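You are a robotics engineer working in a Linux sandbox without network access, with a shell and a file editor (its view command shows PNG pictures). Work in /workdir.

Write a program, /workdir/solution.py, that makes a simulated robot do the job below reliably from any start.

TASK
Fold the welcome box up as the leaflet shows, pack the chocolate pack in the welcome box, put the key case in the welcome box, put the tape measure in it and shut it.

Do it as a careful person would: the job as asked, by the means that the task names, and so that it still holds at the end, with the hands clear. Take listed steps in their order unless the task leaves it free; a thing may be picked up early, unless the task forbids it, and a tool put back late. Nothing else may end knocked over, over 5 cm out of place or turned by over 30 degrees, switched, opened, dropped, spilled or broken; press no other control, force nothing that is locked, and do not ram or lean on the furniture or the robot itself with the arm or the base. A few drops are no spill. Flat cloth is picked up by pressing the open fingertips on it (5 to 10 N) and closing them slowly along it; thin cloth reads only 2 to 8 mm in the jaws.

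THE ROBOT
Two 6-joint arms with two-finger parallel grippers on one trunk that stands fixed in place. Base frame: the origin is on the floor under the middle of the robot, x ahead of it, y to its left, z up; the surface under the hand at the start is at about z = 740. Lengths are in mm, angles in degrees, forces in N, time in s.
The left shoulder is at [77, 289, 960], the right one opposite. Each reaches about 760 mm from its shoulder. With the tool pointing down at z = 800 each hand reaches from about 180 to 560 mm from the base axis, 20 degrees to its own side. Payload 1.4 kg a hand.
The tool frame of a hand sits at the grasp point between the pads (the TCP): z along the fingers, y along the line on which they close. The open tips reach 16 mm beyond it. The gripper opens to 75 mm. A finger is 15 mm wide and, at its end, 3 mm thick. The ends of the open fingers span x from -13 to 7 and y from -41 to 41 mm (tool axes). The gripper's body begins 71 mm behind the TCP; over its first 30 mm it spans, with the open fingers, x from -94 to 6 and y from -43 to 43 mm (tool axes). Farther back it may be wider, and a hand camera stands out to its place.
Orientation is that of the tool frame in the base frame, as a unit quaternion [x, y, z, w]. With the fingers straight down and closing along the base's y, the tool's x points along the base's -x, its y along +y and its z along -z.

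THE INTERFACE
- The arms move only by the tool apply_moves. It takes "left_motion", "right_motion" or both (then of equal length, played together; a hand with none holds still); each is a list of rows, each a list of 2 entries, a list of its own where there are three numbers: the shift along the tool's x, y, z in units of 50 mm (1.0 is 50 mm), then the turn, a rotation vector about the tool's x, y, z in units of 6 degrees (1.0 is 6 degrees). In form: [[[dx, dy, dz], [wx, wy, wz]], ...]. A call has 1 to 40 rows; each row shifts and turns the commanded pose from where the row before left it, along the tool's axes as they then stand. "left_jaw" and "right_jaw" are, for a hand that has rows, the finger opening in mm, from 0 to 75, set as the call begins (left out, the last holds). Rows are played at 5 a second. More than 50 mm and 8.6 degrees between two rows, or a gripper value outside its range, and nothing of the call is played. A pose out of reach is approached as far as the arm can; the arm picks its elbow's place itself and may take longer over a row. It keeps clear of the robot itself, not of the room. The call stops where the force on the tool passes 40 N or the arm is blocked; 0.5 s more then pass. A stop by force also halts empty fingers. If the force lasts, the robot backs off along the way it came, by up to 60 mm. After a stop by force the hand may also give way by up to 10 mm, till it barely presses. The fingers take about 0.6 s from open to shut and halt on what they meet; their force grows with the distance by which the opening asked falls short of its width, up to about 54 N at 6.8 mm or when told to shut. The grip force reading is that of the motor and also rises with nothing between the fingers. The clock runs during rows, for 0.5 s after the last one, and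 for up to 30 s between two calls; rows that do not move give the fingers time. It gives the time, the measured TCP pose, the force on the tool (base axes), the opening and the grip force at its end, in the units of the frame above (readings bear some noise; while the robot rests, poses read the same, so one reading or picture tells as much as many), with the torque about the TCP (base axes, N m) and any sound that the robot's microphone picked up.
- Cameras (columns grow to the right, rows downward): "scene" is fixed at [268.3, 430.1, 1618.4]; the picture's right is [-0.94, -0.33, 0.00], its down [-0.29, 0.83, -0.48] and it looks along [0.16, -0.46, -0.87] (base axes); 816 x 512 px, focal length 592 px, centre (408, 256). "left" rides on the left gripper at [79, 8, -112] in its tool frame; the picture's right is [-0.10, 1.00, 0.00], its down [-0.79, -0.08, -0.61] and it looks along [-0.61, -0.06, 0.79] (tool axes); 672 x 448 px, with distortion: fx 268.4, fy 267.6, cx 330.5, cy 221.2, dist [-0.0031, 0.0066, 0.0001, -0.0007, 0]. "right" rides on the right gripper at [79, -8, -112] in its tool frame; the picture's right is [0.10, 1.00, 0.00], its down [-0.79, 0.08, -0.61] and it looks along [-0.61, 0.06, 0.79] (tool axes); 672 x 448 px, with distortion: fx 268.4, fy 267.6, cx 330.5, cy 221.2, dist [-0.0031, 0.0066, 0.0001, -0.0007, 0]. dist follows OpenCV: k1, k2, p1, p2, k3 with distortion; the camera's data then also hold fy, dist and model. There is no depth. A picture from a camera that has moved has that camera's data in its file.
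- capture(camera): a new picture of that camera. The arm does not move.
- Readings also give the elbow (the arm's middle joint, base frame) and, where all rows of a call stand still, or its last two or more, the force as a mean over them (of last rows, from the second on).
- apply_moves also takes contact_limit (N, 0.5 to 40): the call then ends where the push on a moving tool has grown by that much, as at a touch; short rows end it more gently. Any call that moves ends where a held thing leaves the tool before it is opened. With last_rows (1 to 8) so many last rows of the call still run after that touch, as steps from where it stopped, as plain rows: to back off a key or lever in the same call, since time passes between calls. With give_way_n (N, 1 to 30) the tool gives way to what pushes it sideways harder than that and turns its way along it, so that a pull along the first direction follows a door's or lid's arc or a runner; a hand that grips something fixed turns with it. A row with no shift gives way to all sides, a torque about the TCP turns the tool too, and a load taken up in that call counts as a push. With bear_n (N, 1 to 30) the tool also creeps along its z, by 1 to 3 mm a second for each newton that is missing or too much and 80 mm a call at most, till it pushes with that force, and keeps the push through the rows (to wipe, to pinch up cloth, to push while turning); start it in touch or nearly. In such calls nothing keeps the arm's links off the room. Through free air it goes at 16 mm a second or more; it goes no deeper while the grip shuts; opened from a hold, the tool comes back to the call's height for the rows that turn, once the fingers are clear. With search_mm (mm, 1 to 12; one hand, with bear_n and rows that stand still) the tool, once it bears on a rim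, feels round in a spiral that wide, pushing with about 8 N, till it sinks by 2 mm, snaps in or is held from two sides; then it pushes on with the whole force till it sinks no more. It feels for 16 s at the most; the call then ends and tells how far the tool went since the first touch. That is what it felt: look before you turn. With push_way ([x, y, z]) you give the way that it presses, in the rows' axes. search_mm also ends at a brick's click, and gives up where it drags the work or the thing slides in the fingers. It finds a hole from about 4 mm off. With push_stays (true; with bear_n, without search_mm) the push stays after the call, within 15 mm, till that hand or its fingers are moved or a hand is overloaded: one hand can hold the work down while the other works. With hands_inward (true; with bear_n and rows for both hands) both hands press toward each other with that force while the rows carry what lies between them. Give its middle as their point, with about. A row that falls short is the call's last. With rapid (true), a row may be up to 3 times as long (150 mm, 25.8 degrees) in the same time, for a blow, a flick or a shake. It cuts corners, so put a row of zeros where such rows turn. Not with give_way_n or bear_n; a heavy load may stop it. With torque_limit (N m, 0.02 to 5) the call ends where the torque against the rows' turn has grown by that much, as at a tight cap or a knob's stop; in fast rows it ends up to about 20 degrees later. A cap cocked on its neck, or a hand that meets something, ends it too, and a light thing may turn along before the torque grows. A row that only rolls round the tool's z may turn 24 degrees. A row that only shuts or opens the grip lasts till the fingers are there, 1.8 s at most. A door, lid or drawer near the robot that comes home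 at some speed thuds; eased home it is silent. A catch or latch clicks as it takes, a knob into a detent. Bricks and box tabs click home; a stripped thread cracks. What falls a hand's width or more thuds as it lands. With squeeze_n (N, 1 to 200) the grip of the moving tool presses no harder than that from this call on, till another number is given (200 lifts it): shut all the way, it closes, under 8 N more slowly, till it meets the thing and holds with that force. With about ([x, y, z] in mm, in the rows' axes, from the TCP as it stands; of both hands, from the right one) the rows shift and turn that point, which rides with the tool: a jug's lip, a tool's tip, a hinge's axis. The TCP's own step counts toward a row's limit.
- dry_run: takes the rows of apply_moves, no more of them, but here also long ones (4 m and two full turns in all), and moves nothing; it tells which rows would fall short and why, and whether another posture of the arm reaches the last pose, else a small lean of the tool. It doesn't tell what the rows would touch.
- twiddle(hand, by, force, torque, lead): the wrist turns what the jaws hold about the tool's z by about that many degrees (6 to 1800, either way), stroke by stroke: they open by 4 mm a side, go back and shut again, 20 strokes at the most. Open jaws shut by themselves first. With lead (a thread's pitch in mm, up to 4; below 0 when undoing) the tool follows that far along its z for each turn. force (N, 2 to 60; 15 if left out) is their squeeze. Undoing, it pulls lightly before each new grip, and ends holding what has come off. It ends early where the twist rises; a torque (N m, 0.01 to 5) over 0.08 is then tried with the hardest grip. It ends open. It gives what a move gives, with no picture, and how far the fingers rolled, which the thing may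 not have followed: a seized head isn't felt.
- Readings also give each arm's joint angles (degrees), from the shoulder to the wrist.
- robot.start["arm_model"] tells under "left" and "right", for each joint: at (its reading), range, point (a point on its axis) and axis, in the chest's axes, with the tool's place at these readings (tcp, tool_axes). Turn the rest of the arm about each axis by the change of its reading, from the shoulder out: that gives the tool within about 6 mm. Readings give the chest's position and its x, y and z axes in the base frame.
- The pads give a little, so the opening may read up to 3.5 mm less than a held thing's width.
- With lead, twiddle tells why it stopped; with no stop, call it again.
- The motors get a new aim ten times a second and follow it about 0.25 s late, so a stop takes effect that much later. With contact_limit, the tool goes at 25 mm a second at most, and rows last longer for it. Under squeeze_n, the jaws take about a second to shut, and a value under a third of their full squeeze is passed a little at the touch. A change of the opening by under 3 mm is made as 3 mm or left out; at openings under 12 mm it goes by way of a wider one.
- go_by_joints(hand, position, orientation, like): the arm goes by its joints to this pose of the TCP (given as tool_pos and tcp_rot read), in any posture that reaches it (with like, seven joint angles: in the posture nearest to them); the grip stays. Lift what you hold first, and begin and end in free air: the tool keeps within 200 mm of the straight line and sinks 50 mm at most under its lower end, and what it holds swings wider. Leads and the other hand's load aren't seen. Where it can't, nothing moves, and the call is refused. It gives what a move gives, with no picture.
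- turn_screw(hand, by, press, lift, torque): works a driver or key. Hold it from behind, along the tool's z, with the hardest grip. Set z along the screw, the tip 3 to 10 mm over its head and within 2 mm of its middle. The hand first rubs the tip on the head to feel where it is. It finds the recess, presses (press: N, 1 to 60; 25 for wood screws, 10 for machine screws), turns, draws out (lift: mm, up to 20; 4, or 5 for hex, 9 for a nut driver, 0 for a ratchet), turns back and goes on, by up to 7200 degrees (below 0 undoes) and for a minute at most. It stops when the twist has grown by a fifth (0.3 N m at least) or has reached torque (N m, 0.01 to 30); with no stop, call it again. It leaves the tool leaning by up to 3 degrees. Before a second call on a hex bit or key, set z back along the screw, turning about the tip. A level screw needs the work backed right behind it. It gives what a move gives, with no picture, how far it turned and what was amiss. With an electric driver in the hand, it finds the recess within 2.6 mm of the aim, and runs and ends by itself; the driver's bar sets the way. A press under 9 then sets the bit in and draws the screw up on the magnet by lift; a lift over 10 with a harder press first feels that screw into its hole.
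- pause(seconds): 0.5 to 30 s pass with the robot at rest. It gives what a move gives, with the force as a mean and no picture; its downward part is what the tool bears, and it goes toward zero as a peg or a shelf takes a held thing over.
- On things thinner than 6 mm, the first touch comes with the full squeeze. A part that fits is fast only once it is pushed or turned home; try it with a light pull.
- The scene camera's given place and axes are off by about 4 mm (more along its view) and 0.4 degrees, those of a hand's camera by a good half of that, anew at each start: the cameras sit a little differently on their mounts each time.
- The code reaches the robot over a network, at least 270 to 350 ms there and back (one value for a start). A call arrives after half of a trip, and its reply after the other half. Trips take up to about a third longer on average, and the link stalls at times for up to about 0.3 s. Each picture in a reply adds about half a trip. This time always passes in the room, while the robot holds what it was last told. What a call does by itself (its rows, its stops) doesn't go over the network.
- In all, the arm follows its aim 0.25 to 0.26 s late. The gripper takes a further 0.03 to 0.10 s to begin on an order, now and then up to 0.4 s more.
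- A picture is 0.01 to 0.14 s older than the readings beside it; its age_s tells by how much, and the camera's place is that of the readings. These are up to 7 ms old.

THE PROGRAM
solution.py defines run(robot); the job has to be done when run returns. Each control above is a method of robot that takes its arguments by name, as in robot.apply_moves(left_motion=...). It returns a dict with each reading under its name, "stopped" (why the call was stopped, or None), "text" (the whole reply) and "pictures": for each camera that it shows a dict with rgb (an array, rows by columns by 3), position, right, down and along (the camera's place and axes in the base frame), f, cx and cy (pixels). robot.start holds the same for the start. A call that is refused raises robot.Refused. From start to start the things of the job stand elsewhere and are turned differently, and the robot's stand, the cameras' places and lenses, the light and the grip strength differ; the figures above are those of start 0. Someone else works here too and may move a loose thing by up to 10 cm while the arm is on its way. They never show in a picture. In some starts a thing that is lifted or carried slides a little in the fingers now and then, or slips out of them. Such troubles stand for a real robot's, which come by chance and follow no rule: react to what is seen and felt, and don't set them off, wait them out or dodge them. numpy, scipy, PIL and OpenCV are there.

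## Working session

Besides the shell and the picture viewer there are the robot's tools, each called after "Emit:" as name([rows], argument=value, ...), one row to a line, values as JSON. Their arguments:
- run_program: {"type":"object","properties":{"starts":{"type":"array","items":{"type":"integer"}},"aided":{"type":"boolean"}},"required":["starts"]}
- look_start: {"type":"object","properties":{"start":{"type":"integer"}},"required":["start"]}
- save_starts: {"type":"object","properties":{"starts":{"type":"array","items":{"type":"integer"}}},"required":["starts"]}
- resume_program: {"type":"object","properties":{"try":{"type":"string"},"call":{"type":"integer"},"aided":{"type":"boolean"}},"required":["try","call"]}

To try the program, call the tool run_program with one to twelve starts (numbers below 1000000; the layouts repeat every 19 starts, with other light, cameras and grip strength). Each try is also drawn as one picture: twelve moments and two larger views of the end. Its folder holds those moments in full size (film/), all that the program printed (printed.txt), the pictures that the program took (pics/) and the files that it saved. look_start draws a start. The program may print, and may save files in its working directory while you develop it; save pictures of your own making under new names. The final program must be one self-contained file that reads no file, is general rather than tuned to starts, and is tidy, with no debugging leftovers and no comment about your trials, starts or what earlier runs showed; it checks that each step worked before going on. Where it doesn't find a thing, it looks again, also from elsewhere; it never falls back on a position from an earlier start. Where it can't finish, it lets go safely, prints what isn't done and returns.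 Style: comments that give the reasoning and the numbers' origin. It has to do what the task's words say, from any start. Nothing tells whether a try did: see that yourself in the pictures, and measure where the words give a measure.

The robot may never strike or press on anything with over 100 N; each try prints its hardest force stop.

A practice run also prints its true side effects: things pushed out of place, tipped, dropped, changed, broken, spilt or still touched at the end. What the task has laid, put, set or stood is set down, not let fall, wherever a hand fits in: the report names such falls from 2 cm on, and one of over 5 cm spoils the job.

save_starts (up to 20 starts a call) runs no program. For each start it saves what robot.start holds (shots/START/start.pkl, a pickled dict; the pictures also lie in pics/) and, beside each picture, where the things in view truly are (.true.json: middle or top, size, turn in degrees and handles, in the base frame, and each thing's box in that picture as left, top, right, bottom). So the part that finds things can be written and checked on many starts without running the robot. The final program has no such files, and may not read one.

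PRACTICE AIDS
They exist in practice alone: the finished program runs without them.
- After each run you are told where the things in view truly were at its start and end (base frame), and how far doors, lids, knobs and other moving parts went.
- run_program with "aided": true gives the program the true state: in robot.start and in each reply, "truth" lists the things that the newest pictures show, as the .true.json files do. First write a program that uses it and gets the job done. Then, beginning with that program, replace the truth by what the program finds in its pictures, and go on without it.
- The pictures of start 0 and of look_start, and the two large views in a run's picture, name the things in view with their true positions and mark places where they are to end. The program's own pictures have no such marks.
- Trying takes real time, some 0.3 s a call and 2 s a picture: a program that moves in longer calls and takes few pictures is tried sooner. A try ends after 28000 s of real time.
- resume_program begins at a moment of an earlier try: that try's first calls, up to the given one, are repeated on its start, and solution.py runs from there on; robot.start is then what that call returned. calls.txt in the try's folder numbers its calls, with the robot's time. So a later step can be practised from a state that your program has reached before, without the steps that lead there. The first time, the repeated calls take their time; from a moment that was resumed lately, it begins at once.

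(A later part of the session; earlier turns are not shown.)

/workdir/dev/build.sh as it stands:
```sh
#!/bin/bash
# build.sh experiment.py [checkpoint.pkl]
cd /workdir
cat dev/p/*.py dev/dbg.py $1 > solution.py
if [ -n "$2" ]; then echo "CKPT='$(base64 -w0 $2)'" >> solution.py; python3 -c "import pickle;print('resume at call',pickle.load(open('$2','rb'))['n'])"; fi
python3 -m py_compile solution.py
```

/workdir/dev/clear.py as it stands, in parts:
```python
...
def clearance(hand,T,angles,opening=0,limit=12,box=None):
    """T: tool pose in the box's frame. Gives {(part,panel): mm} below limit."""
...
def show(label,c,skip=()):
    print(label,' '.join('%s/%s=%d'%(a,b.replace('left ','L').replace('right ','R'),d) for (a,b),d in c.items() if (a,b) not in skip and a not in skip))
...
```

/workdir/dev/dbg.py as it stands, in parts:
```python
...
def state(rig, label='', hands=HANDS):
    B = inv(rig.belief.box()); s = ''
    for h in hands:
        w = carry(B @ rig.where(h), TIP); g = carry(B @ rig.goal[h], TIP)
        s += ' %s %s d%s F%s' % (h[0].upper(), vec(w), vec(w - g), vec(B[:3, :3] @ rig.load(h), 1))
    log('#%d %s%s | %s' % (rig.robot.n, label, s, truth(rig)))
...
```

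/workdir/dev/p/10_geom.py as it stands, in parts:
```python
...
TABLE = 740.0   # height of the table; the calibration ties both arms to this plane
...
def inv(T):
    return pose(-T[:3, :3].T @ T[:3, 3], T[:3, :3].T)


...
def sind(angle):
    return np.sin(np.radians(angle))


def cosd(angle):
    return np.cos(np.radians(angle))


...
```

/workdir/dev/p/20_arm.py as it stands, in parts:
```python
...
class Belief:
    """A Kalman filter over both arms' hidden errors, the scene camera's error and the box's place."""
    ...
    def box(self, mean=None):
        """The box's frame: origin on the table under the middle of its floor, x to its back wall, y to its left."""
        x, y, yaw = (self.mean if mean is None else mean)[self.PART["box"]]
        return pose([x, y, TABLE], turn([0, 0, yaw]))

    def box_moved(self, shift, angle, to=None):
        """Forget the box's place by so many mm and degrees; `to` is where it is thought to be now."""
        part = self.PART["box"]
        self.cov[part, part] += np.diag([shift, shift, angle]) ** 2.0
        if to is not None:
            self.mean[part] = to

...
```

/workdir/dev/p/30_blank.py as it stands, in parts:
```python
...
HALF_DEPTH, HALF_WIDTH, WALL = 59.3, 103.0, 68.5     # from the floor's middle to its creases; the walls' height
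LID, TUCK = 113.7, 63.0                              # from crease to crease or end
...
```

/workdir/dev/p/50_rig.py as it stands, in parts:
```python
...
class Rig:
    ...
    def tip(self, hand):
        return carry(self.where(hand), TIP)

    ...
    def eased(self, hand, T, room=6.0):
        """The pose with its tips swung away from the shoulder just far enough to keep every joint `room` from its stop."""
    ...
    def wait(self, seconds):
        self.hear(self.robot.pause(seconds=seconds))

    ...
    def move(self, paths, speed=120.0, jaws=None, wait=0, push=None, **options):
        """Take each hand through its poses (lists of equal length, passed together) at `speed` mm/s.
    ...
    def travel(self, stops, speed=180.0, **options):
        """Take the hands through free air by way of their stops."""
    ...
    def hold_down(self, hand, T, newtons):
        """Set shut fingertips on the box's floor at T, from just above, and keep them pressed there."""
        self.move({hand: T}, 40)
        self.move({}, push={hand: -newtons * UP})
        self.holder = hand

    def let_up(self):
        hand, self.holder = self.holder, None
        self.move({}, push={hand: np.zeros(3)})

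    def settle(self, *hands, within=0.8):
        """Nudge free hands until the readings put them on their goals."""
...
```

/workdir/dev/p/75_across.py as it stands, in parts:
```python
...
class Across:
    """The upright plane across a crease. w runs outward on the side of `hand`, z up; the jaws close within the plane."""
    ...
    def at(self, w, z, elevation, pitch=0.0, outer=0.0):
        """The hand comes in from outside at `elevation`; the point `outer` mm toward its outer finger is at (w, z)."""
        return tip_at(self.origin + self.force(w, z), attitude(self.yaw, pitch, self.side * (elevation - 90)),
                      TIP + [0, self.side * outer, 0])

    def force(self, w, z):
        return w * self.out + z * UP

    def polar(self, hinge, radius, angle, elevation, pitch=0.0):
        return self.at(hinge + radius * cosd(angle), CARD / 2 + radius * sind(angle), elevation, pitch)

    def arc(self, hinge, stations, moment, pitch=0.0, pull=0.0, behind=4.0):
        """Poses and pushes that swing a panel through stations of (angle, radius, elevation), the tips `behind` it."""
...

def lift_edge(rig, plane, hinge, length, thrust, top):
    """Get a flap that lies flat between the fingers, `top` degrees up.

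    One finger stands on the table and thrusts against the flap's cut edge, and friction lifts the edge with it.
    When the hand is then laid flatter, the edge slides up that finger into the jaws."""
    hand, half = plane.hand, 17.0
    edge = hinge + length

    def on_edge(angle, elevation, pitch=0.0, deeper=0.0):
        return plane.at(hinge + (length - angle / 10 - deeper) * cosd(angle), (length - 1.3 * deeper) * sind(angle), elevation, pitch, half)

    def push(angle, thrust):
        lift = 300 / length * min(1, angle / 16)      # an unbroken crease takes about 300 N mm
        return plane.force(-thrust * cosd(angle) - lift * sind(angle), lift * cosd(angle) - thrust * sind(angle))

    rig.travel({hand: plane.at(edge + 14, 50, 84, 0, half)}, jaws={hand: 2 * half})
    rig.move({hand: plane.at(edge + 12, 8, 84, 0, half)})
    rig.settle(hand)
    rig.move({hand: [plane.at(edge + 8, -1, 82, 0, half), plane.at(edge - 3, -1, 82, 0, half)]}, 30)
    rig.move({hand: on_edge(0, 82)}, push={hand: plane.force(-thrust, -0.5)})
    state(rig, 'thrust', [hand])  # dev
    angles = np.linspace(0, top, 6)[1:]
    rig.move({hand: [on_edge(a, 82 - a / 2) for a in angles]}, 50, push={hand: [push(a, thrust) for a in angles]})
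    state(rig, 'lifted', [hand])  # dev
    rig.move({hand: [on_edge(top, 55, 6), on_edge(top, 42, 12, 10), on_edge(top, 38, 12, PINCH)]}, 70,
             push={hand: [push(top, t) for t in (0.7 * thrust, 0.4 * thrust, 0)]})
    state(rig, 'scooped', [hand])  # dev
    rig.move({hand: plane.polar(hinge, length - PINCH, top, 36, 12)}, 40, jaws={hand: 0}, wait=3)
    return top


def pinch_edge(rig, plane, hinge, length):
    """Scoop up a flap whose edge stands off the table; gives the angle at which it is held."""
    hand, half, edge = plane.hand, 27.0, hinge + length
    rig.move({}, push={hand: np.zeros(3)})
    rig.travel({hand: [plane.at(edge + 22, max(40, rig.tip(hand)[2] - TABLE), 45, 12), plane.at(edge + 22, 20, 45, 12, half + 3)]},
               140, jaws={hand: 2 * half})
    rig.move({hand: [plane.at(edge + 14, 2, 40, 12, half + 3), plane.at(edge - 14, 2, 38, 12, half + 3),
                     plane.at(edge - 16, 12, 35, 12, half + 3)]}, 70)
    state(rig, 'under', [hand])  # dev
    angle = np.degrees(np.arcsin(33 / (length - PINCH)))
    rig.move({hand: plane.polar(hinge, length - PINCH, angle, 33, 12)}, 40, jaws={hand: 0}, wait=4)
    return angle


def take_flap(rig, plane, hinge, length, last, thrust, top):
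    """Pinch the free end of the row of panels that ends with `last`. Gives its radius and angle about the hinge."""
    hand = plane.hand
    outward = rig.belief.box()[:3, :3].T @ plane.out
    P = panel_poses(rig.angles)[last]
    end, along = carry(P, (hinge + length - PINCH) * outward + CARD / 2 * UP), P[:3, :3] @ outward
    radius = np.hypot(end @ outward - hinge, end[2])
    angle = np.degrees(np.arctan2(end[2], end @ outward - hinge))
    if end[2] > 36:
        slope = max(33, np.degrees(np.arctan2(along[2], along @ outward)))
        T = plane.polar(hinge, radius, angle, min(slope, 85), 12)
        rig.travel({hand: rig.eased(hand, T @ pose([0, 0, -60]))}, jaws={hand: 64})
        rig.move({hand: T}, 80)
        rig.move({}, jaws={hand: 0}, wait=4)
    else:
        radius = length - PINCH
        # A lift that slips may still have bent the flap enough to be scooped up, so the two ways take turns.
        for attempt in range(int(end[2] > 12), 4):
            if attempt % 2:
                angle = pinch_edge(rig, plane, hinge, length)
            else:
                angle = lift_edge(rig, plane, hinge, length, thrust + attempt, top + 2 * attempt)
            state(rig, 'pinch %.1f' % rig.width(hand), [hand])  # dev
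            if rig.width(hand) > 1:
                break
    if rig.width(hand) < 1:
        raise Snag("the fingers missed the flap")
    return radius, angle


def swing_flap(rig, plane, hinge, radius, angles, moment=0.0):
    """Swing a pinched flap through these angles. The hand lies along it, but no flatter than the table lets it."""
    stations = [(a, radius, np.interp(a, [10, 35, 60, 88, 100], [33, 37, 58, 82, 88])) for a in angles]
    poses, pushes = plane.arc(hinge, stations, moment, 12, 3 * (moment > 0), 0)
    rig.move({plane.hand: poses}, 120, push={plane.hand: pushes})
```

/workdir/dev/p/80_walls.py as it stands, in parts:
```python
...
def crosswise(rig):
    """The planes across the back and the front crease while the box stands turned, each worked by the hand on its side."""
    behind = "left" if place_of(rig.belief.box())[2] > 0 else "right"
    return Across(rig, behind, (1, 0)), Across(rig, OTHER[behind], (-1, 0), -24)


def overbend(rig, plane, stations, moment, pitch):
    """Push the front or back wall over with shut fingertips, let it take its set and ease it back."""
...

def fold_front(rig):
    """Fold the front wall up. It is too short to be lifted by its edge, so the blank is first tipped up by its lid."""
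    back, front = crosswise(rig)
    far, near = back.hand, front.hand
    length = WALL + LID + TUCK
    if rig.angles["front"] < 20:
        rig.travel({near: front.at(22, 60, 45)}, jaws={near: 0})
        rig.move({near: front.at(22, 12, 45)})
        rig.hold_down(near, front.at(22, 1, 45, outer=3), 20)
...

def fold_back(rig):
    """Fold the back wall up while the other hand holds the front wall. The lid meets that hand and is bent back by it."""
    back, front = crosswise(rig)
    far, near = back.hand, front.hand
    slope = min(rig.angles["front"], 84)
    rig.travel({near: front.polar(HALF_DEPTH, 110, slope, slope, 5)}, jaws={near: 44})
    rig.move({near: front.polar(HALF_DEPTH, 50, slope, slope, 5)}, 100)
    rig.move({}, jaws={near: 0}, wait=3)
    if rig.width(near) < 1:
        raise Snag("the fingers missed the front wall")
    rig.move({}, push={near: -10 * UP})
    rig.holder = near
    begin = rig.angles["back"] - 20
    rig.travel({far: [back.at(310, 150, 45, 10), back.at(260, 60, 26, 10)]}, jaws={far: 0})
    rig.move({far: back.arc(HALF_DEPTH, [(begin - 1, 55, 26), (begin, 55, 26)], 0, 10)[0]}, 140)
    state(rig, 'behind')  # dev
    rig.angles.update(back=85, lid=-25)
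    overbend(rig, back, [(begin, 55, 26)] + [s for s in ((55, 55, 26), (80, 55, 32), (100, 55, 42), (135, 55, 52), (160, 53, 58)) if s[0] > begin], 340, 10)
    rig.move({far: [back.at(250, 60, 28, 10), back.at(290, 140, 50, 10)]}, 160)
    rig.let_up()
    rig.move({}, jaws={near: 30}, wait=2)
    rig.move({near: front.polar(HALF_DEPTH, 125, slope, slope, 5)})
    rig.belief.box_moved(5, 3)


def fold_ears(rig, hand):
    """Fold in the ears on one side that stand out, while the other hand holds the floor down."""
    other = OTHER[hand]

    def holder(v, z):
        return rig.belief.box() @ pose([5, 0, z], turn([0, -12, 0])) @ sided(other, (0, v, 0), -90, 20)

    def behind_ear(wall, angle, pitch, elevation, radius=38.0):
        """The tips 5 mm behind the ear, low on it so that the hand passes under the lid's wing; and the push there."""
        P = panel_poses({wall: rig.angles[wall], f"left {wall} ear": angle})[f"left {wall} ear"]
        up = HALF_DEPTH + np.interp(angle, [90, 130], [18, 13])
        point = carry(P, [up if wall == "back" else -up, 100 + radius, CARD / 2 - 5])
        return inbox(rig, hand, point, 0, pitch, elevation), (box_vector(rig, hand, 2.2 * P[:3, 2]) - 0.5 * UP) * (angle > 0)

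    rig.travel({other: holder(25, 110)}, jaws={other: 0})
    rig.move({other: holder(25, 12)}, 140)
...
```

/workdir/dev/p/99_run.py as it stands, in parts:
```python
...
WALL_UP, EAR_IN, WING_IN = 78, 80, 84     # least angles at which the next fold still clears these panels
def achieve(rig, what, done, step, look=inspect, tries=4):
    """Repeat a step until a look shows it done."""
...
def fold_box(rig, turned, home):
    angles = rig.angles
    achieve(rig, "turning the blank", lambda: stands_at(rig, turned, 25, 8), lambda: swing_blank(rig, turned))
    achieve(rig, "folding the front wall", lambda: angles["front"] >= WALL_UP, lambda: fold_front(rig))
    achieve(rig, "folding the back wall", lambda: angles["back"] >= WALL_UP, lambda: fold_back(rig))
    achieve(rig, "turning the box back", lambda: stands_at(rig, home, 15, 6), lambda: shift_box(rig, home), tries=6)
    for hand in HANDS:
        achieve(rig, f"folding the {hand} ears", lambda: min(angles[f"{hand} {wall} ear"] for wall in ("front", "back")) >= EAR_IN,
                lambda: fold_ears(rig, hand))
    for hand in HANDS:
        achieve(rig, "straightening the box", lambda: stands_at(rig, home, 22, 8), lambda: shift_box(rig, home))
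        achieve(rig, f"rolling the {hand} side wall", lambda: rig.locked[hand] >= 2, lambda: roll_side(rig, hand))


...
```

```bash
cd /workdir; cut -c1-200 runs/056_start2/log.txt | head -70
```

```text
>> folding the front wall
#76 thrust R (285,-1,3) d(-3,-1,1) F(-7.5,0.1,-0.8) |  box 398,2,741 y-86 t0
#77 lifted R (262,-2,107) d(-3,-2,2) F(-6.7,0.8,-0.6) | B=11 lid=16 tuck=7 box 398,2,741 y-86 t0
#78 scooped R (271,3,98) d(21,3,-4) F(-7.4,1.9,-0.7) | B=7 lid=16 tuck=7 box 400,5,741 y-86 t0
#79 pinch 0.0 R (260,1,98) d(-3,1,6) F(0.5,0.4,0.4) | lid=3 tuck=-1 box 400,5,741 y-86 t0
#82 under R (275,1,34) d(4,1,-3) F(-1.0,0.0,0.3) | lid=6 box 400,5,741 y-86 t0
#83 pinch 2.2 R (275,1,41) d(-5,1,7) F(0.7,-0.2,-1.6) | lid=9 tuck=21 box 400,5,741 y-86 t0
#84 swung L (-22,-21,0) d(-2,3,-3) F(1.8,-0.3,-20.1) R (26,0,223) d(6,0,1) F(-3.1,0.1,2.6) | B=94 lid=10 tuck=-13 box 401,2,741 y-85 t0
#89 tipped L (-148,-23,4) d(0,1,-0) F(-0.4,-0.3,0.4) R (262,2,95) d(-1,2,3) F(-0.0,-0.0,-1.0) | B=44 lid=6 tuck=9 box 400,-1,767 y-85 t25
#93 let go L (-115,-26,5) d(-1,-2,1) F(0.8,0.1,-0.4) R (238,0,216) d(0,0,2) F(-0.1,0.5,-0.2) | B=46 lid=5 box 400,2,747 y-86 t5
#96 hold L (-116,-25,2) d(-2,-1,-2) F(0.4,0.2,1.0) R (21,-29,-2) d(5,-5,-3) F(-0.2,0.1,-21.4) | F=10 B=46 lid=5 Ro=1 box 400,2,741 y-86 t0
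#97 over L (-17,-23,32) d(-8,1,8) F(8.4,0.4,-9.5) R (20,-29,-2) d(4,-5,-3) F(-0.4,0.1,-20.2) | F=143 B=46 lid=5 Lfe=-15 Rfe=-15 box 400,2,741 y-86 t0
#98 held L (-15,-23,31) d(-6,1,7) F(7.4,0.5,-8.4) R (20,-29,-2) d(4,-5,-3) F(-0.5,0.0,-20.3) | F=145 B=46 lid=5 Lfe=-24 Rfe=-24 box 400,1,741 y-86 t0
#105 inspected | F=86 B=46 lid=5 Lfe=-10 Rfe=-10 box 400,1,741 y-86 t0
>> folding the back wall
#111 behind L (-68,-24,46) d(-3,0,-5) F(0.1,-0.3,-8.7) R (110,-1,19) d(-1,-1,-3) F(0.6,-1.0,-0.3) | F=84 B=45 lid=5 Lfe=-10 Rfe=-10 box 399,6,741 y-86 t0
#112 over L (-71,-25,47) d(-7,-1,-4) F(1.6,-0.2,-7.9) R (41,-6,1) d(30,-6,-22) F(-7.2,-0.4,-5.1) | F=95 B=84 lid=5 Lfe=-10 Lo=2 Rfe=-10 Rbe=-1 Ro=2 box 399,13,750 y-86 t9
#113 held L (-71,-25,47) d(-7,-1,-4) F(1.6,-0.2,-8.0) R (41,-6,1) d(30,-6,-22) F(-7.4,-0.3,-5.5) | F=95 B=84 lid=5 Lfe=-10 Lo=2 Rfe=-10 Rbe=-1 Ro=2 box 399,13,750 y-86 t9
#121 inspected | F=86 B=46 lid=5 Lfe=-10 Rfe=-10 box 399,11,741 y-85 t0
>> folding the back wall
#127 behind L (-66,-25,46) d(-2,-1,-5) F(-0.3,-0.4,-8.6) R (111,0,23) d(1,0,1) F(-0.8,0.5,-0.3) | F=84 B=45 lid=5 Lfe=-10 Rfe=-10 box 399,14,741 y-85 t0
#128 over L (-70,-26,47) d(-6,-2,-4) F(1.4,-0.1,-8.1) R (43,-5,1) d(32,-5,-22) F(-8.1,-0.0,-6.0) | F=94 B=84 lid=5 Lfe=-10 Lo=2 Rfe=-10 Rbe=-1 Ro=2 Rt=-2 box 399,21,750 y-84 t9
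#129 held L (-70,-26,47) d(-6,-2,-4) F(1.4,-0.2,-8.4) R (42,-6,1) d(31,-6,-22) F(-7.9,-0.0,-5.7) | F=94 B=84 lid=5 Lfe=-10 Lo=2 Rfe=-10 Rbe=-1 Ro=2 Rt=-2 box 399,22,750 y-84 t9
#137 inspected | F=86 B=46 lid=5 Lfe=-10 Rfe=-10 Ro=1 box 399,21,741 y-84 t0
>> folding the back wall
#143 behind L (-65,-23,49) d(-1,1,-2) F(0.0,-0.1,-9.1) R (112,-2,24) d(1,-2,1) F(-0.9,0.1,-0.6) | F=84 B=46 lid=5 Lfe=-10 Rfe=-10 box 400,23,741 y-84 t0
#144 over L (-67,-24,49) d(-3,0,-2) F(1.3,-0.2,-9.4) R (47,-5,1) d(36,-5,-22) F(-9.8,0.0,-8.7) | F=94 B=84 lid=5 Lfe=-10 Lbe=-1 Lo=2 Rfe=-10 Rbe=-1 Ro=2 Rt=-2 box 400,27,750 y-83 t9
#145 held L (-67,-24,49) d(-3,0,-2) F(1.3,-0.3,-9.6) R (47,-5,1) d(36,-5,-22) F(-9.7,0.0,-8.4) | F=94 B=84 lid=5 Lfe=-10 Lbe=-1 Lo=2 Rfe=-10 Rbe=-1 Ro=2 Rt=-2 box 400,27,750 y-83 t9
#153 inspected | F=85 B=47 lid=5 Lfe=-10 Rfe=-10 Ro=1 box 399,29,741 y-83 t0
>> folding the back wall
#159 behind L (-66,-25,49) d(-1,-1,-2) F(-0.3,-0.0,-8.1) R (112,-3,23) d(2,-3,0) F(-1.3,-0.0,-0.7) | F=84 B=46 lid=5 Lfe=-10 Rfe=-10 box 399,30,742 y-83 t0
#160 over L (-67,-26,49) d(-2,-2,-2) F(1.0,0.3,-7.1) R (43,-9,1) d(32,-9,-22) F(-8.2,-0.0,-7.3) | F=100 B=80 lid=5 Lfe=-10 Lbe=-1 Lo=2 Rfe=-10 Rbe=-1 Ro=2 Rt=-2 box 399,36,756 y-83 t15
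#161 held L (-67,-26,49) d(-2,-2,-2) F(1.0,0.3,-7.2) R (43,-9,1) d(32,-9,-22) F(-8.0,-0.1,-6.9) | F=100 B=80 lid=5 Lfe=-10 Lbe=-1 Lo=2 Rfe=-10 Rbe=-1 Ro=2 Rt=-2 box 399,36,756 y-83 t15
#169 inspected | F=85 B=47 lid=5 Lfe=-10 Rfe=-10 Ro=1 box 400,34,741 y-83 t0
GAVE UP GiveUp('folding the back wall')
end F=85 B=47 lid=5 Lfe=-10 Rfe=-10 Ro=1 box 400,34,741 y-83 t0 t 440.2
```

```bash
cd /workdir; python3 - <<'E'
p='dev/p/75_across.py'; s=open(p).read()
a=s.index('def lift_edge'); b=s.index('def pinch_edge')
s=s[:a]+'''def lift_edge(rig, plane, hinge, length, thrust, top):
    """Bend a flat flap up by `top` degrees, so that it keeps a gap for a finger.

    One finger stands on the table and thrusts against the flap's cut edge; friction then lifts the edge with it."""
    hand, half = plane.hand, 17.0
    edge = hinge + length

    def on_edge(angle):
        return plane.at(hinge + (length - angle / 10) * cosd(angle), length * sind(angle), 82 - angle / 2, 0, half)

    def push(angle):
        lift = 300 / length * min(1, angle / 16)      # an unbroken crease takes about 300 N mm
        return plane.force(-thrust * cosd(angle) - lift * sind(angle), lift * cosd(angle) - thrust * sind(angle))

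    rig.travel({hand: plane.at(edge + 14, 50, 84, 0, half)}, jaws={hand: 2 * half})
    rig.move({hand: plane.at(edge + 12, 8, 84, 0, half)})
    rig.settle(hand)
    rig.move({hand: [plane.at(edge + 8, -1, 82, 0, half), plane.at(edge - 3, -1, 82, 0, half)]}, 30)
    rig.move({hand: on_edge(0)}, push={hand: plane.force(-thrust, -0.5)})
    state(rig, 'thrust', [hand])  # dev
    angles = np.linspace(0, top, 7)[1:]
    rig.move({hand: [on_edge(a) for a in angles]}, 60, push={hand: [push(a) for a in angles]})
    state(rig, 'lifted', [hand])  # dev
    rig.wait(3)
    rig.move({hand: plane.at(edge + 20, length * sind(top), 60, 6, half)}, 100, push={hand: np.zeros(3)})
    state(rig, 'let go', [hand])  # dev


'''+s[b:]
s=s.replace('''    rig.move({}, push={hand: np.zeros(3)})
    rig.travel({hand: [plane.at(edge + 22, max(40, rig.tip(hand)[2] - TABLE), 45, 12), plane.at(edge + 22, 20, 45, 12, half + 3)]},
               140, jaws={hand: 2 * half})
''','''    rig.travel({hand: plane.at(edge + 24, 25, 45, 12, half + 3)}, 140, jaws={hand: 2 * half})
''')
a=s.index("        # A lift that slips"); b=s.index("            state(rig, 'pinch %.1f'")
s=s[:a]+'''        for attempt in range(3):
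            if attempt or end[2] < 12:
                lift_edge(rig, plane, hinge, length, thrust + attempt, top + 3 * attempt)
            angle = pinch_edge(rig, plane, hinge, length)
'''+s[b:]
open(p,'w').write(s)

p='dev/p/80_walls.py'; s=open(p).read()
a=s.index('def fold_front'); b=s.index('def fold_ears')
s=s[:a]+'''def fold_back(rig):
    """Fold the back wall up: first by the lid's far end, then right over with the fingertips."""
    back, front = crosswise(rig)
    far, near = back.hand, front.hand
    holder = Across(rig, near, (-1, 0))
    rig.travel({near: holder.at(14, 60, 45)}, jaws={near: 0})
    rig.move({near: holder.at(14, 12, 45)})
    rig.hold_down(near, holder.at(14, 1, 45, outer=3), 20)
    if rig.angles["back"] < 28:
        radius, angle = take_flap(rig, back, HALF_DEPTH, WALL + LID + TUCK, "tuck", 8, 29)
        rig.angles["back"] = 36
        swing_flap(rig, back, HALF_DEPTH, radius, [angle, 35, 60, 88], 340)
        state(rig, 'swung')  # dev
        swing_flap(rig, back, HALF_DEPTH, radius, [88, 60, 50])
        rig.move({}, jaws={far: 30}, wait=2)
        rig.move({far: back.polar(HALF_DEPTH, radius + 55, 48, 48, 12)})
    begin = max(27, rig.angles["back"] - 20)
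    rig.travel({far: [back.at(315, 140, 42, 10), back.at(270, 55, 26, 10)]}, jaws={far: 0})
    rig.move({far: back.arc(HALF_DEPTH, [(begin - 1, 55, 26), (begin, 55, 26)], 0, 10)[0]}, 140)
    state(rig, 'behind')  # dev
    rig.angles.update(back=85, lid=-3)
    stations = [(55, 55, 26), (80, 55, 32), (100, 55, 42), (135, 55, 52), (160, 53, 58)]
    overbend(rig, back, [(begin, 55, 26)] + [s for s in stations if s[0] > begin], 340, 10)
    rig.let_up()
    rig.move({far: [back.at(170, 70, 34, 10), back.at(240, 130, 50, 10)], near: [holder.at(30, 25, 45), holder.at(120, 120, 55)]}, 160)
    rig.belief.box_moved(5, 3)


def fold_front(rig):
    """Fold the front wall up. It is too short to be lifted by its edge, so the blank is tipped back by its lid first."""
    back, front = crosswise(rig)
    far, near = back.hand, front.hand
    holder = Across(rig, far, (1, 0), -24)
    rig.travel({near: [front.at(165, 50, 32), front.at(150, 5, 30)]}, jaws={near: 0})
    if rig.angles["front"] < 20:
        radius, angle = take_flap(rig, back, HALF_DEPTH, WALL + LID + TUCK, "tuck", 8, 29)
        swing_flap(rig, back, HALF_DEPTH, radius, [angle, angle - 25])
        state(rig, 'tipped')  # dev
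        begin = 14
        rig.move({near: front.at(114, 4, 30)}, 80)
        swing_flap(rig, back, HALF_DEPTH, radius, [angle - 25, angle - 4])
        rig.move({}, jaws={far: 30}, wait=2)
        rig.move({far: rig.eased(far, back.polar(HALF_DEPTH, radius + 50, angle - 4, angle - 4, 12))})
        state(rig, 'let go')  # dev
    else:
        begin = rig.angles["front"] - 12
        rig.move({near: front.arc(HALF_DEPTH, [(begin - 1, 55, 30), (begin, 55, 30)], 0)[0]}, 80)
        rig.travel({far: rig.eased(far, holder.at(170, 275, 70, 10))})
    inward = [rig.eased(far, T) for T in (holder.at(25, 275, 80, 10), holder.at(10, 140, 86, 5))] + [holder.at(14, 12, 84, 5)]
    rig.move({far: inward}, 160, jaws={far: 0})
    rig.hold_down(far, holder.at(16, 1, 83, 5), 22)
    state(rig, 'hold')  # dev
    rig.angles["front"] = 85
    stations = [(40, 55, 30), (75, 55, 32), (100, 55, 40), (160, 55, 42)]
    overbend(rig, front, [(begin, 55, 30)] + [s for s in stations if s[0] > begin], 240, 0)
    rig.let_up()
    rig.move({near: [front.at(135, 60, 40), front.at(170, 120, 65)]}, 160)
    rig.move({far: inward[::-1] + [rig.eased(far, holder.at(200, 275, 75, 10))]}, 160)
    rig.belief.box_moved(4, 2)


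'''+s[b:]
open(p,'w').write(s)
p='dev/p/99_run.py'; s=open(p).read()
f='''    achieve(rig, "folding the front wall", lambda: angles["front"] >= WALL_UP, lambda: fold_front(rig))
'''
b='''    achieve(rig, "folding the back wall", lambda: angles["back"] >= WALL_UP, lambda: fold_back(rig))
'''
s=s.replace(f+b,b+f)
open(p,'w').write(s)
E
dev/build.sh dev/stub.py; python3 dev/dry.py 2 18; dev/build.sh dev/stub.py runs/055_start2/ck_065.pkl
```

```text
2
  aside chocolate pack [ 313. -299.   97.] [ 300.  -428.     1.9]
18
  aside chocolate pack [ 333. -336.   11.] [ 308.  -368.    14.7]
  aside key case [310. 341. -13.] [300.  416.   -4.2]
  aside tape measure [522. 310. 135.] [504.  360.  -22.3]
tight joints: {}
resume at call 65
```

Emit:
resume_program(try="055_start2", call=65, aided=true)

```text
start 2: the program ran to its end; ended at 724 s after 252 calls; force stops 1, the hardest at 40 N; side effects: none; picture: runs/057_start2/film.png
truly, at the start (base frame, mm): welcome box middle [370.0, 42.0, 741.0], turned -98.0 degrees; chocolate pack middle [313.0, -299.0, 748.0], turned 97.0 degrees; welcome box inside top [373.0, 42.0, 743.0], turned -98.0 degrees; key case middle [379.0, 376.0, 748.0], turned -167.0 degrees; tape measure middle [575.0, 325.0, 748.0], turned -155.0 degrees; welcome box left wall top middle [394.0, 216.0, 741.0], turned to 0.0 degrees (shut 90.0, open 0.0); welcome box left inner wall middle [399.0, 253.0, 741.0], turned to 0.0 degrees (shut 90.0, open 0.0); welcome box left outer wall middle [389.0, 179.0, 741.0], turned to -0.0 degrees (shut 90.0, open 0.0); welcome box left front ear middle [296.0, 180.0, 741.0], turned to -0.0 degrees (shut 90.0, open 0.0); welcome box left back ear middle [478.0, 155.0, 741.0], turned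 to 0.0 degrees (shut 90.0, open 0.0); welcome box right front ear middle [261.0, -70.0, 741.0], turned to -0.0 degrees (shut 90.0, open 0.0); welcome box right outer wall middle [350.0, -95.0, 741.0], turned to -0.0 degrees (shut 90.0, open 0.0); welcome box right wall top middle [345.0, -132.0, 741.0], turned to 0.0 degrees (shut 90.0, open 0.0); welcome box right inner wall middle [340.0, -169.0, 741.0], turned to 0.0 degrees (shut 90.0, open 0.0); welcome box front wall middle [277.0, 55.0, 741.0], turned to 0.0 degrees (shut 90.0, open 0.0); welcome box left lid wing middle [570.0, 133.0, 741.0], turned to 0.0 degrees (shut 90.0, open 0.0)
truly, at the end (base frame, mm): welcome box middle [422.0, -50.0, 741.0], turned -88.0 degrees; chocolate pack middle [298.0, -421.0, 748.0], turned 2.0 degrees; welcome box inside top [426.0, -50.0, 743.0], turned -88.0 degrees; key case middle [379.0, 376.0, 748.0], turned -167.0 degrees; tape measure middle [575.0, 325.0, 748.0], turned -155.0 degrees; welcome box left inner wall middle [417.0, 107.0, 794.0], turned to 86.3 degrees (shut 90.0, open 0.0); welcome box right lid wing middle [528.0, -165.0, 861.0], turned to -0.0 degrees (shut 90.0, open 0.0); welcome box left wall top middle [417.0, 122.0, 763.0], turned to 17.9 degrees (shut 90.0, open 0.0); welcome box right inner wall middle [429.0, -263.0, 742.0], turned to -0.0 degrees (shut 90.0, open 0.0); welcome box right front ear middle [387.0, -152.0, 779.0], turned to 87.7 degrees (shut 90.0, open 0.0); welcome box right wall top middle [428.0, -226.0, 742.0], turned to 0.0 degrees (shut 90.0, open 0.0); welcome box left lid wing middle [520.0, 71.0, 861.0], turned to -0.0 degrees (shut 90.0, open 0.0); welcome box right outer wall middle [427.0, -188.0, 742.0], turned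 to 0.0 degrees (shut 90.0, open 0.0); welcome box right back ear middle [470.0, -147.0, 781.0], turned to 92.4 degrees (shut 90.0, open 0.0); welcome box left front ear middle [380.0, 52.0, 779.0], turned to 83.1 degrees (shut 90.0, open 0.0); welcome box left outer wall middle [418.0, 86.0, 751.0], turned to 16.7 degrees (shut 90.0, open 0.0)
truly, parts that move: welcome box left wall top turns from 90 (shut) to 0 (open) degrees: 0 at the start, 0 to 56.9 on the way, 17.9 at the end; welcome box left inner wall turns from 90 (shut) to 0 (open) degrees: 0 at the start, -5.4 to 144.4 on the way, 86.3 at the end; welcome box left outer wall turns from 90 (shut) to 0 (open) degrees: -0 at the start, -0 to 95.4 on the way, 16.7 at the end; welcome box left front ear turns from 90 (shut) to 0 (open) degrees: -0 at the start, -13 to 172 on the way, 83.1 at the end; welcome box left back ear turns from 90 (shut) to 0 (open) degrees: 0 at the start, -17.2 to 162 on the way, 96.5 at the end; welcome box right front ear turns from 90 (shut) to 0 (open) degrees: -0 at the start, -13 to 172 on the way, 87.7 at the end; welcome box right outer wall turns from 90 (shut) to 0 (open) degrees: -0 at the start, -0 to 1.1 on the way, 0 at the end; welcome box right wall top turns from 90 (shut) to 0 (open) degrees: 0 at the start, 0 to 0.1 on the way, 0 at the end
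rolling the left side wall: stopped in row 2 (right hand): the force on the tool passed its limit at 40 N (the readings are from after the stop); the commanded pose is now the measured one; trying again
rolling the left side wall: stopped in row 5 (left hand): the arm was blocked (hand on something outside); the commanded pose is now the measured one; trying again
rolling the left side wall: stopped in row 5 (left hand): the arm was blocked (hand on something outside); the commanded pose is now the measured one; trying again
gave up rolling the left side wall
```

```bash
cd /workdir; d=$(ls -td runs/*/ | head -1); cut -c1-190 $d/log.txt | head -150
```

```text
>> folding the back wall
#75 thrust R (285,-2,4) d(-3,-2,1) F(-7.5,0.2,-0.5) |  box 398,2,741 y-86 t0
#76 lifted R (251,-2,126) d(-4,-2,0) F(-6.6,0.4,-2.2) | B=11 lid=22 tuck=7 box 398,2,741 y-86 t0
#78 let go R (310,0,129) d(0,0,2) F(0.0,0.3,-0.1) |  box 398,2,741 y-86 t0
#80 under R (273,0,37) d(1,0,1) F(-0.4,0.2,0.1) | lid=8 box 398,2,741 y-86 t0
#81 pinch 2.2 R (274,1,43) d(-6,1,8) F(0.9,-0.2,-2.1) | lid=12 tuck=18 box 398,2,741 y-86 t0
#82 swung L (-10,1,-0) d(2,1,-3) F(-0.6,-0.4,-19.1) R (72,2,220) d(5,2,-5) F(-2.3,-0.3,4.4) | B=79 lid=13 tuck=-8 box 399,-1,741 y-86 t0
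   #87 ['the right forearm leant on something, up to 13 N']
#87 behind L (-12,2,-0) d(0,2,-3) F(-0.7,-0.6,-19.6) R (126,11,26) d(16,11,4) F(-9.7,0.6,-3.9) | B=30 lid=15 tuck=-3 box 399,0,741 y-87 t0
   #88 ['the right forearm leant on something, up to 8 N']
#88 over L (-11,2,-0) d(1,2,-3) F(0.3,-0.4,-19.3) R (12,-5,37) d(2,-5,14) F(-7.8,2.9,-13.9) | B=142 lid=-16 Lbe=-14 Rbe=-14 box 399,0,741 y-87 t0
#89 held L (-11,2,-0) d(1,2,-3) F(0.3,-0.4,-19.3) R (12,-5,37) d(1,-5,14) F(-7.4,2.9,-13.3) | B=143 lid=-16 Lbe=-17 Rbe=-17 box 399,0,741 y-87 t0
#95 inspected | B=82 lid=-3 tuck=-2 Lbe=-6 Rbe=-6 box 399,0,741 y-87 t0
>> folding the front wall
#100 tipped L (-150,-23,5) d(0,1,-0) F(0.4,0.4,-0.1) R (187,0,187) d(0,0,1) F(0.0,0.4,0.1) | B=68 lid=-3 tuck=-2 box 400,-5,751 y-87 t9
#104 let go L (-115,-24,4) d(-1,0,0) F(1.3,0.6,-0.4) R (126,-1,268) d(1,-1,0) F(-0.5,0.1,-1.5) | B=81 lid=-3 tuck=-2 box 402,-5,745 y-87 t4
#107 hold L (-116,-24,3) d(-2,0,-1) F(1.3,0.5,0.1) R (17,-28,-1) d(1,-4,-2) F(0.4,0.1,-21.0) | F=8 B=80 lid=-3 Lbe=-6 Rbe=-6 box 402,-5,741 y-87 t0
#108 over L (-17,-24,31) d(-8,0,7) F(8.2,0.9,-8.8) R (17,-29,-1) d(1,-5,-2) F(-0.6,-0.1,-22.4) | F=140 B=80 lid=-3 Lfe=-10 Lbe=-6 Rfe=-10 Rbe=-6 box 402,-5,741 y-87 t0
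#109 held L (-16,-24,31) d(-7,0,7) F(7.9,0.9,-8.6) R (17,-29,-2) d(1,-5,-3) F(-0.4,-0.0,-22.0) | F=141 B=80 lid=-3 Lfe=-13 Lbe=-6 Rfe=-13 Rbe=-6 box 402,-5,741 y-87 t0
#116 inspected | F=84 B=80 lid=-3 tuck=-2 Lfe=-1 Lbe=-6 Rfe=-1 Rbe=-6 box 402,-5,741 y-87 t0
>> turning the box back
#119 pinch 2.5 L (-64,30,48) d(1,0,-2) F(-0.2,0.1,1.1) | F=84 B=80 lid=-3 tuck=-2 Lfe=-1 Lbe=-6 Rfe=-1 box 402,-4,742 y-87 t0
#125 inspected | Lfe=-1 Rfe=-1 Rbe=-6 box 403,6,741 y-18 t0
>> turning the box back
#128 pinch 2.5 L (-65,31,48) d(-1,1,-2) F(-0.4,0.0,1.1) | F=83 B=78 lid=-3 Lfe=-1 Lbe=-6 Rfe=-1 box 401,6,742 y-18 t0
#134 inspected | Lfe=-1 Rfe=-1 Rbe=-6 box 408,3,742 y0 t0
>> folding the left ears
#141 ear L (50,68,17) d(6,2,-0) F(1.8,-1.5,-0.6) | F=82 B=70 lid=-3 Lfe=-1 Lbe=162 Rfe=-1 Rbe=-6 box 408,3,741 y0 t0
#145 ear L (-49,66,14) d(-6,0,-2) F(-1.6,-0.4,-0.4) | F=76 B=70 Lfe=172 Lbe=96 Rfe=-1 Rbe=-6 box 408,2,741 y0 t0
#153 inspected | Lfe=103 Lbe=96 Rfe=-1 box 408,2,741 y1 t0
>> folding the right ears
#160 ear R (47,-70,17) d(3,-4,-0) F(1.1,1.0,-0.4) | F=75 B=71 Lfe=103 Lbe=96 Rfe=-1 Rbe=156 box 408,2,741 y1 t0
#164 ear R (-49,-66,15) d(-6,0,-2) F(-2.3,-0.7,-0.1) | F=74 B=71 Lfe=103 Lbe=96 Rfe=172 Rbe=93 box 409,3,741 y0 t0
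#172 inspected | Lfe=103 Lbe=96 Rfe=103 box 409,3,741 y0 t0
>> rolling the left side wall
#183 thrust L (2,225,2) d(2,-4,-0) F(0.2,-6.1,0.8) | F=73 B=71 Lfe=103 Lbe=96 Rfe=98 Rbe=93 box 409,3,741 y0 t0
#184 lifted L (2,209,55) d(2,-12,6) F(0.3,-4.9,0.2) | F=73 B=71 Lfe=103 Lbe=96 Lo=2 Lt=23 Li=17 Rfe=98 Rbe=93 box 409,3,741 y0 t0
#186 let go L (1,252,52) d(1,1,-0) F(0.1,-0.3,-0.3) | F=73 B=71 Lfe=103 Lt=8 Li=4 Rfe=98 Rbe=93 box 409,3,741 y0 t0
#188 under L (1,213,35) d(1,1,-1) F(0.1,0.0,0.4) | F=73 B=71 Lfe=103 Lbe=96 Lo=2 Lt=10 Li=6 Rfe=98 Rbe=93 box 409,3,741 y0 t0
#189 pinch 2.2 L (1,218,35) d(1,-1,1) F(-0.4,0.6,0.2) | F=73 B=71 Lfe=103 Lbe=96 Lo=5 Lt=16 Li=12 Rfe=98 Rbe=93 box 409,3,741 y0 t0
#190 swung L (-1,111,123) d(-1,3,1) F(0.2,-2.3,2.2) | F=73 B=71 Lfe=103 Lbe=96 Lo=86 Lt=2 Li=-5 Rfe=98 Rbe=93 box 408,3,741 y0 t0
#196 behind L (-1,214,56) d(-1,0,-1) F(-0.3,0.4,0.5) | F=73 B=71 Lfe=103 Lbe=96 Lo=47 Lt=7 Li=-1 Rfe=98 Rbe=93 box 408,3,741 y0 t0
#197 roll L (0,110,98) d(0,-1,-0) F(0.3,-1.5,-1.3) | F=73 B=71 Lfe=103 Lbe=98 Lo=93 Lt=15 Li=5 Rfe=98 Rbe=93 box 408,3,741 y0 t0
#198 roll L (0,86,80) d(0,-5,2) F(0.5,-1.0,-4.9) | F=73 B=71 Lfe=107 Lbe=106 Lo=95 Lt=43 Li=14 Rfe=98 Rbe=93 box 408,3,741 y0 t0
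#203 rolled 37.0 L (3,85,48) d(3,-3,16) F(5.8,-1.4,-11.4) | F=72 B=71 Lfe=97 Lbe=97 Lo=92 Lt=30 Li=102 Rfe=98 Rbe=93 box 409,3,741 y0 t0
   #204 STOPPED stopped in row 2 (right hand): the force on the tool passed its limit at 40 N (the readings are from after the stop); the commanded pose is now the measured one
SNAG stopped in row 2 (right hand): the force on the tool passed its limit at 40 N (the readings are from after the stop); the commanded pose is now the measured one
#213 inspected | Lfe=88 Lo=54 Lt=28 Li=60 Rfe=91 Rbe=93 box 413,-4,741 y1 t0
>> rolling the left side wall
#219 behind L (-2,215,56) d(-2,0,-2) F(-0.3,0.1,0.4) | F=73 B=72 Lfe=88 Lbe=86 Lo=54 Lt=28 Li=60 Rfe=91 Rbe=93 box 413,-4,741 y1 t0
#220 roll L (-1,108,98) d(-1,-2,-0) F(-0.0,-0.6,-0.8) | F=73 B=72 Lfe=88 Lbe=86 Lo=54 Lt=28 Li=60 Rfe=91 Rbe=93 box 413,-4,741 y1 t0
#221 roll L (-1,94,87) d(-1,3,9) F(2.5,-4.6,-8.3) | F=73 B=71 Lfe=89 Lbe=91 Lo=57 Lt=41 Li=71 Rfe=91 Rbe=93 box 413,-4,741 y1 t0
#226 rolled 36.4 L (10,129,46) d(10,41,13) F(1.2,-6.8,-9.3) | F=81 B=75 Lfe=79 Lbe=72 Lo=21 Lt=48 Li=77 Rfe=91 Rbe=93 box 414,-4,741 y0 t0
#231 squeezed 10.1 L (27,145,34) d(-1,46,13) F(9.1,-4.9,-28.8) | F=84 B=75 Lfe=83 Lbe=78 Li=121 Rfe=91 Rbe=93 box 416,-8,741 y-2 t0
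   #234 STOPPED stopped in row 5 (left hand): the arm was blocked (hand on something outside); the commanded pose is now the measured one
SNAG stopped in row 5 (left hand): the arm was blocked (hand on something outside); the commanded pose is now the measured one
#243 inspected | Lfe=103 Lo=19 Lt=18 Li=83 Rfe=88 Rbe=93 box 415,-12,741 y-1 t0
>> rolling the left side wall
#251 swung L (-2,139,93) d(-2,33,9) F(1.3,-9.0,-4.0) | F=73 B=74 Lfe=102 Lbe=96 Lo=34 Lt=10 Li=46 Rfe=88 Rbe=92 box 419,-34,741 y0 t0
#257 behind L (-1,215,55) d(-1,0,-2) F(-1.0,-0.0,-0.3) | F=73 B=74 Lfe=102 Lbe=96 Lo=12 Lt=10 Li=64 Rfe=88 Rbe=92 box 418,-34,741 y0 t0
#258 roll L (0,108,101) d(0,-3,2) F(-0.1,-0.6,-0.7) | F=73 B=74 Lfe=102 Lbe=96 Lo=19 Lt=15 Li=77 Rfe=88 Rbe=92 box 419,-34,741 y0 t0
#259 roll L (-4,94,72) d(-4,3,-6) F(0.4,-1.6,-3.0) | F=73 B=74 Lfe=102 Lbe=96 Lo=14 Lt=21 Li=98 Rfe=88 Rbe=92 box 419,-34,741 y0 t0
#264 rolled 36.1 L (-6,94,27) d(-6,6,-6) F(-0.5,-0.3,-0.3) | F=73 B=74 Lfe=89 Lbe=96 Lo=4 Lt=30 Li=130 Rfe=88 Rbe=92 box 418,-34,741 y0 t0
#269 squeezed 8.7 L (31,93,21) d(3,-6,0) F(-4.5,1.5,-5.2) | F=77 B=73 Lfe=80 Lbe=96 Lt=29 Li=137 Rfe=88 Rbe=92 box 418,-34,741 y0 t0
   #272 STOPPED stopped in row 5 (left hand): the arm was blocked (hand on something outside); the commanded pose is now the measured one
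SNAG stopped in row 5 (left hand): the arm was blocked (hand on something outside); the commanded pose is now the measured one
#281 inspected | Lfe=83 Lo=16 Lt=18 Li=81 Rfe=88 Rbe=92 box 418,-34,741 y1 t0
>> rolling the left side wall
#289 swung L (0,138,97) d(0,32,11) F(1.1,-8.9,-5.1) | F=76 B=73 Lfe=84 Lbe=96 Lo=40 Lt=9 Li=40 Rfe=88 Rbe=92 box 422,-52,741 y2 t0
#295 behind L (-1,215,57) d(-1,1,-0) F(0.2,-0.2,0.2) | F=76 B=73 Lfe=84 Lo=11 Lt=10 Li=61 Rfe=88 Rbe=92 box 421,-52,741 y2 t0
#296 roll L (0,107,99) d(0,-4,1) F(-0.0,-0.0,0.3) | F=76 B=73 Lfe=84 Lbe=96 Lo=21 Lt=16 Li=78 Rfe=88 Rbe=92 box 421,-52,741 y2 t0
#297 roll L (-3,93,73) d(-3,2,-6) F(-0.3,-0.3,-0.4) | F=76 B=73 Lfe=84 Lbe=96 Lo=15 Lt=22 Li=100 Rfe=88 Rbe=92 box 421,-52,741 y2 t0
#302 rolled 36.4 L (-6,95,27) d(-6,7,-5) F(0.5,-0.6,-1.8) | F=76 B=73 Lfe=84 Lbe=96 Lo=4 Lt=31 Li=129 Rfe=88 Rbe=92 box 421,-52,741 y2 t0
#307 squeezed 9.5 L (21,97,12) d(-7,-2,-9) F(-4.3,1.8,-2.0) | F=77 B=72 Lfe=76 Lbe=96 Lt=32 Li=144 Rfe=88 Rbe=92 box 422,-52,741 y2 t0
#310 pressed L (20,102,8) d(-8,2,-11) F(-6.3,1.7,-6.5) | F=80 B=72 Lfe=82 Lbe=97 Lt=33 Li=144 Rfe=88 Rbe=92 box 422,-51,741 y2 t0
#317 inspected | Lfe=83 Lo=17 Lt=18 Li=86 Rfe=88 Rbe=92 box 422,-50,741 y2 t0
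GAVE UP GiveUp('rolling the left side wall')
end Lfe=83 Lo=17 Lt=18 Li=86 Rfe=88 Rbe=92 box 422,-50,741 y2 t0 t 723.1
```

```bash
cd /workdir; cat > /tmp/c1.py <<'E'
import sys; sys.path.insert(0,'/workdir/dev')
from clear import *
exec(open('/workdir/dev/p/75_across.py').read())
class R: pass
for by in (0,40):
  rig=R(); rig.belief=Belief(); rig.belief.mean[-3:]=[400,by,-90]; B=rig.belief.box()
  for along,pitch in ((0,10),(0,25),(-30,25)):
    a=Across(rig,'right',(1,0),along)
    for ang,lid,st in ((30,7,(27,55,26)),(45,7,(30,55,28)),(45,7,(42,55,30)),(55,7,(55,55,32)),(80,5,(80,55,34))):
        T=a.arc(59.3,[(st[0]-1,*st[1:]),st],0,pitch)[0][-1]
        show(str((by,along,pitch,ang,st)),clearance('right',inv(B)@T,dict(back=ang,lid=lid),0,30,B),skip=('tip','finger'))
E
python3 /tmp/c1.py
```

```text
(0, 0, 10, 30, (27, 55, 26)) plate/table=18 plate/lid=0 plate/tuck=0 plate/Lwing=14 motor/lid=0 motor/tuck=0 camera/lid=20 camera/tuck=25 camera/Rwing=18 stalk/Rwing=29 j5/tuck=0 j4/tuck=0 fore/tuck=19
(0, 0, 10, 45, (30, 55, 28)) plate/table=24 plate/lid=7 plate/tuck=24 plate/Lwing=20 j4/tuck=21
(0, 0, 10, 45, (42, 55, 30)) plate/lid=0 plate/tuck=9 plate/Lwing=14 motor/lid=18 motor/tuck=18 j5/tuck=15 j4/tuck=12 fore/tuck=24
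(0, 0, 10, 55, (55, 55, 32)) plate/lid=3 plate/tuck=22 plate/Lwing=18
(0, 0, 10, 80, (80, 55, 34)) 
(0, 0, 25, 30, (27, 55, 26)) plate/table=15 plate/lid=0 plate/tuck=0 motor/lid=0 motor/tuck=0 camera/Rwing=11 stalk/lid=28 stalk/Rwing=23 j5/tuck=0 j4/tuck=0 fore/tuck=11
(0, 0, 25, 45, (30, 55, 28)) plate/table=20 plate/lid=4 plate/tuck=24 j5/tuck=15 j4/tuck=22
(0, 0, 25, 45, (42, 55, 30)) plate/lid=0 plate/tuck=9 motor/lid=18 motor/tuck=18 camera/Rwing=24 j5/tuck=6 j4/tuck=12 fore/tuck=29
(0, 0, 25, 55, (55, 55, 32)) plate/lid=0 plate/tuck=22 j5/tuck=25
(0, 0, 25, 80, (80, 55, 34)) plate/lid=29
(0, -30, 25, 30, (27, 55, 26)) plate/table=15 plate/lid=0 plate/tuck=0 plate/Rwing=7 motor/lid=0 motor/tuck=0 motor/Rwing=23 camera/Rwing=13 stalk/Rwing=25 j5/tuck=0 j4/tuck=11 fore/tuck=26
(0, -30, 25, 45, (30, 55, 28)) plate/table=20 plate/lid=4 plate/tuck=24 plate/Rwing=18 j5/tuck=15
(0, -30, 25, 45, (42, 55, 30)) plate/lid=0 plate/tuck=9 plate/Rwing=8 motor/lid=18 motor/tuck=18 camera/Rwing=28 j5/tuck=5 j4/tuck=21
(0, -30, 25, 55, (55, 55, 32)) plate/lid=0 plate/tuck=22 plate/Rwing=16 j5/tuck=24
(0, -30, 25, 80, (80, 55, 34)) plate/lid=29
(40, 0, 10, 30, (27, 55, 26)) plate/table=18 plate/lid=0 plate/tuck=0 plate/Lwing=14 motor/lid=0 motor/tuck=0 camera/lid=20 camera/tuck=25 camera/Rwing=18 stalk/Rwing=29 j5/tuck=0 j4/tuck=0 fore/tuck=17
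(40, 0, 10, 45, (30, 55, 28)) plate/table=24 plate/lid=7 plate/tuck=24 plate/Lwing=20 j5/tuck=16 j4/tuck=24
(40, 0, 10, 45, (42, 55, 30)) plate/lid=0 plate/tuck=9 plate/Lwing=14 motor/lid=18 motor/tuck=18 j5/tuck=3 j4/tuck=15 fore/tuck=29
(40, 0, 10, 55, (55, 55, 32)) plate/lid=3 plate/tuck=22 plate/Lwing=18 j5/tuck=23
(40, 0, 10, 80, (80, 55, 34)) 
(40, 0, 25, 30, (27, 55, 26)) plate/table=15 plate/lid=0 plate/tuck=0 motor/lid=0 motor/tuck=0 camera/Rwing=11 stalk/lid=28 stalk/Rwing=23 j5/tuck=0 j4/tuck=0 fore/tuck=12
(40, 0, 25, 45, (30, 55, 28)) plate/table=20 plate/lid=4 plate/tuck=24 j5/tuck=9 j4/tuck=30
(40, 0, 25, 45, (42, 55, 30)) plate/lid=0 plate/tuck=9 motor/lid=18 motor/tuck=18 camera/Rwing=24 j5/tuck=1 j4/tuck=18
(40, 0, 25, 55, (55, 55, 32)) plate/lid=0 plate/tuck=22 j5/tuck=19
(40, 0, 25, 80, (80, 55, 34)) plate/lid=29
(40, -30, 25, 30, (27, 55, 26)) plate/table=15 plate/lid=0 plate/tuck=0 plate/Rwing=7 motor/lid=0 motor/tuck=0 motor/Rwing=23 camera/Rwing=13 stalk/Rwing=25 j5/tuck=0 j4/tuck=17
(40, -30, 25, 45, (30, 55, 28)) plate/table=20 plate/lid=4 plate/tuck=24 plate/Rwing=18 j5/tuck=8
(40, -30, 25, 45, (42, 55, 30)) plate/lid=0 plate/tuck=9 plate/Rwing=8 motor/lid=18 motor/tuck=18 camera/Rwing=28 j5/tuck=1
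(40, -30, 25, 55, (55, 55, 32)) plate/lid=0 plate/tuck=22 plate/Rwing=16 j5/tuck=18
(40, -30, 25, 80, (80, 55, 34)) plate/lid=29
```

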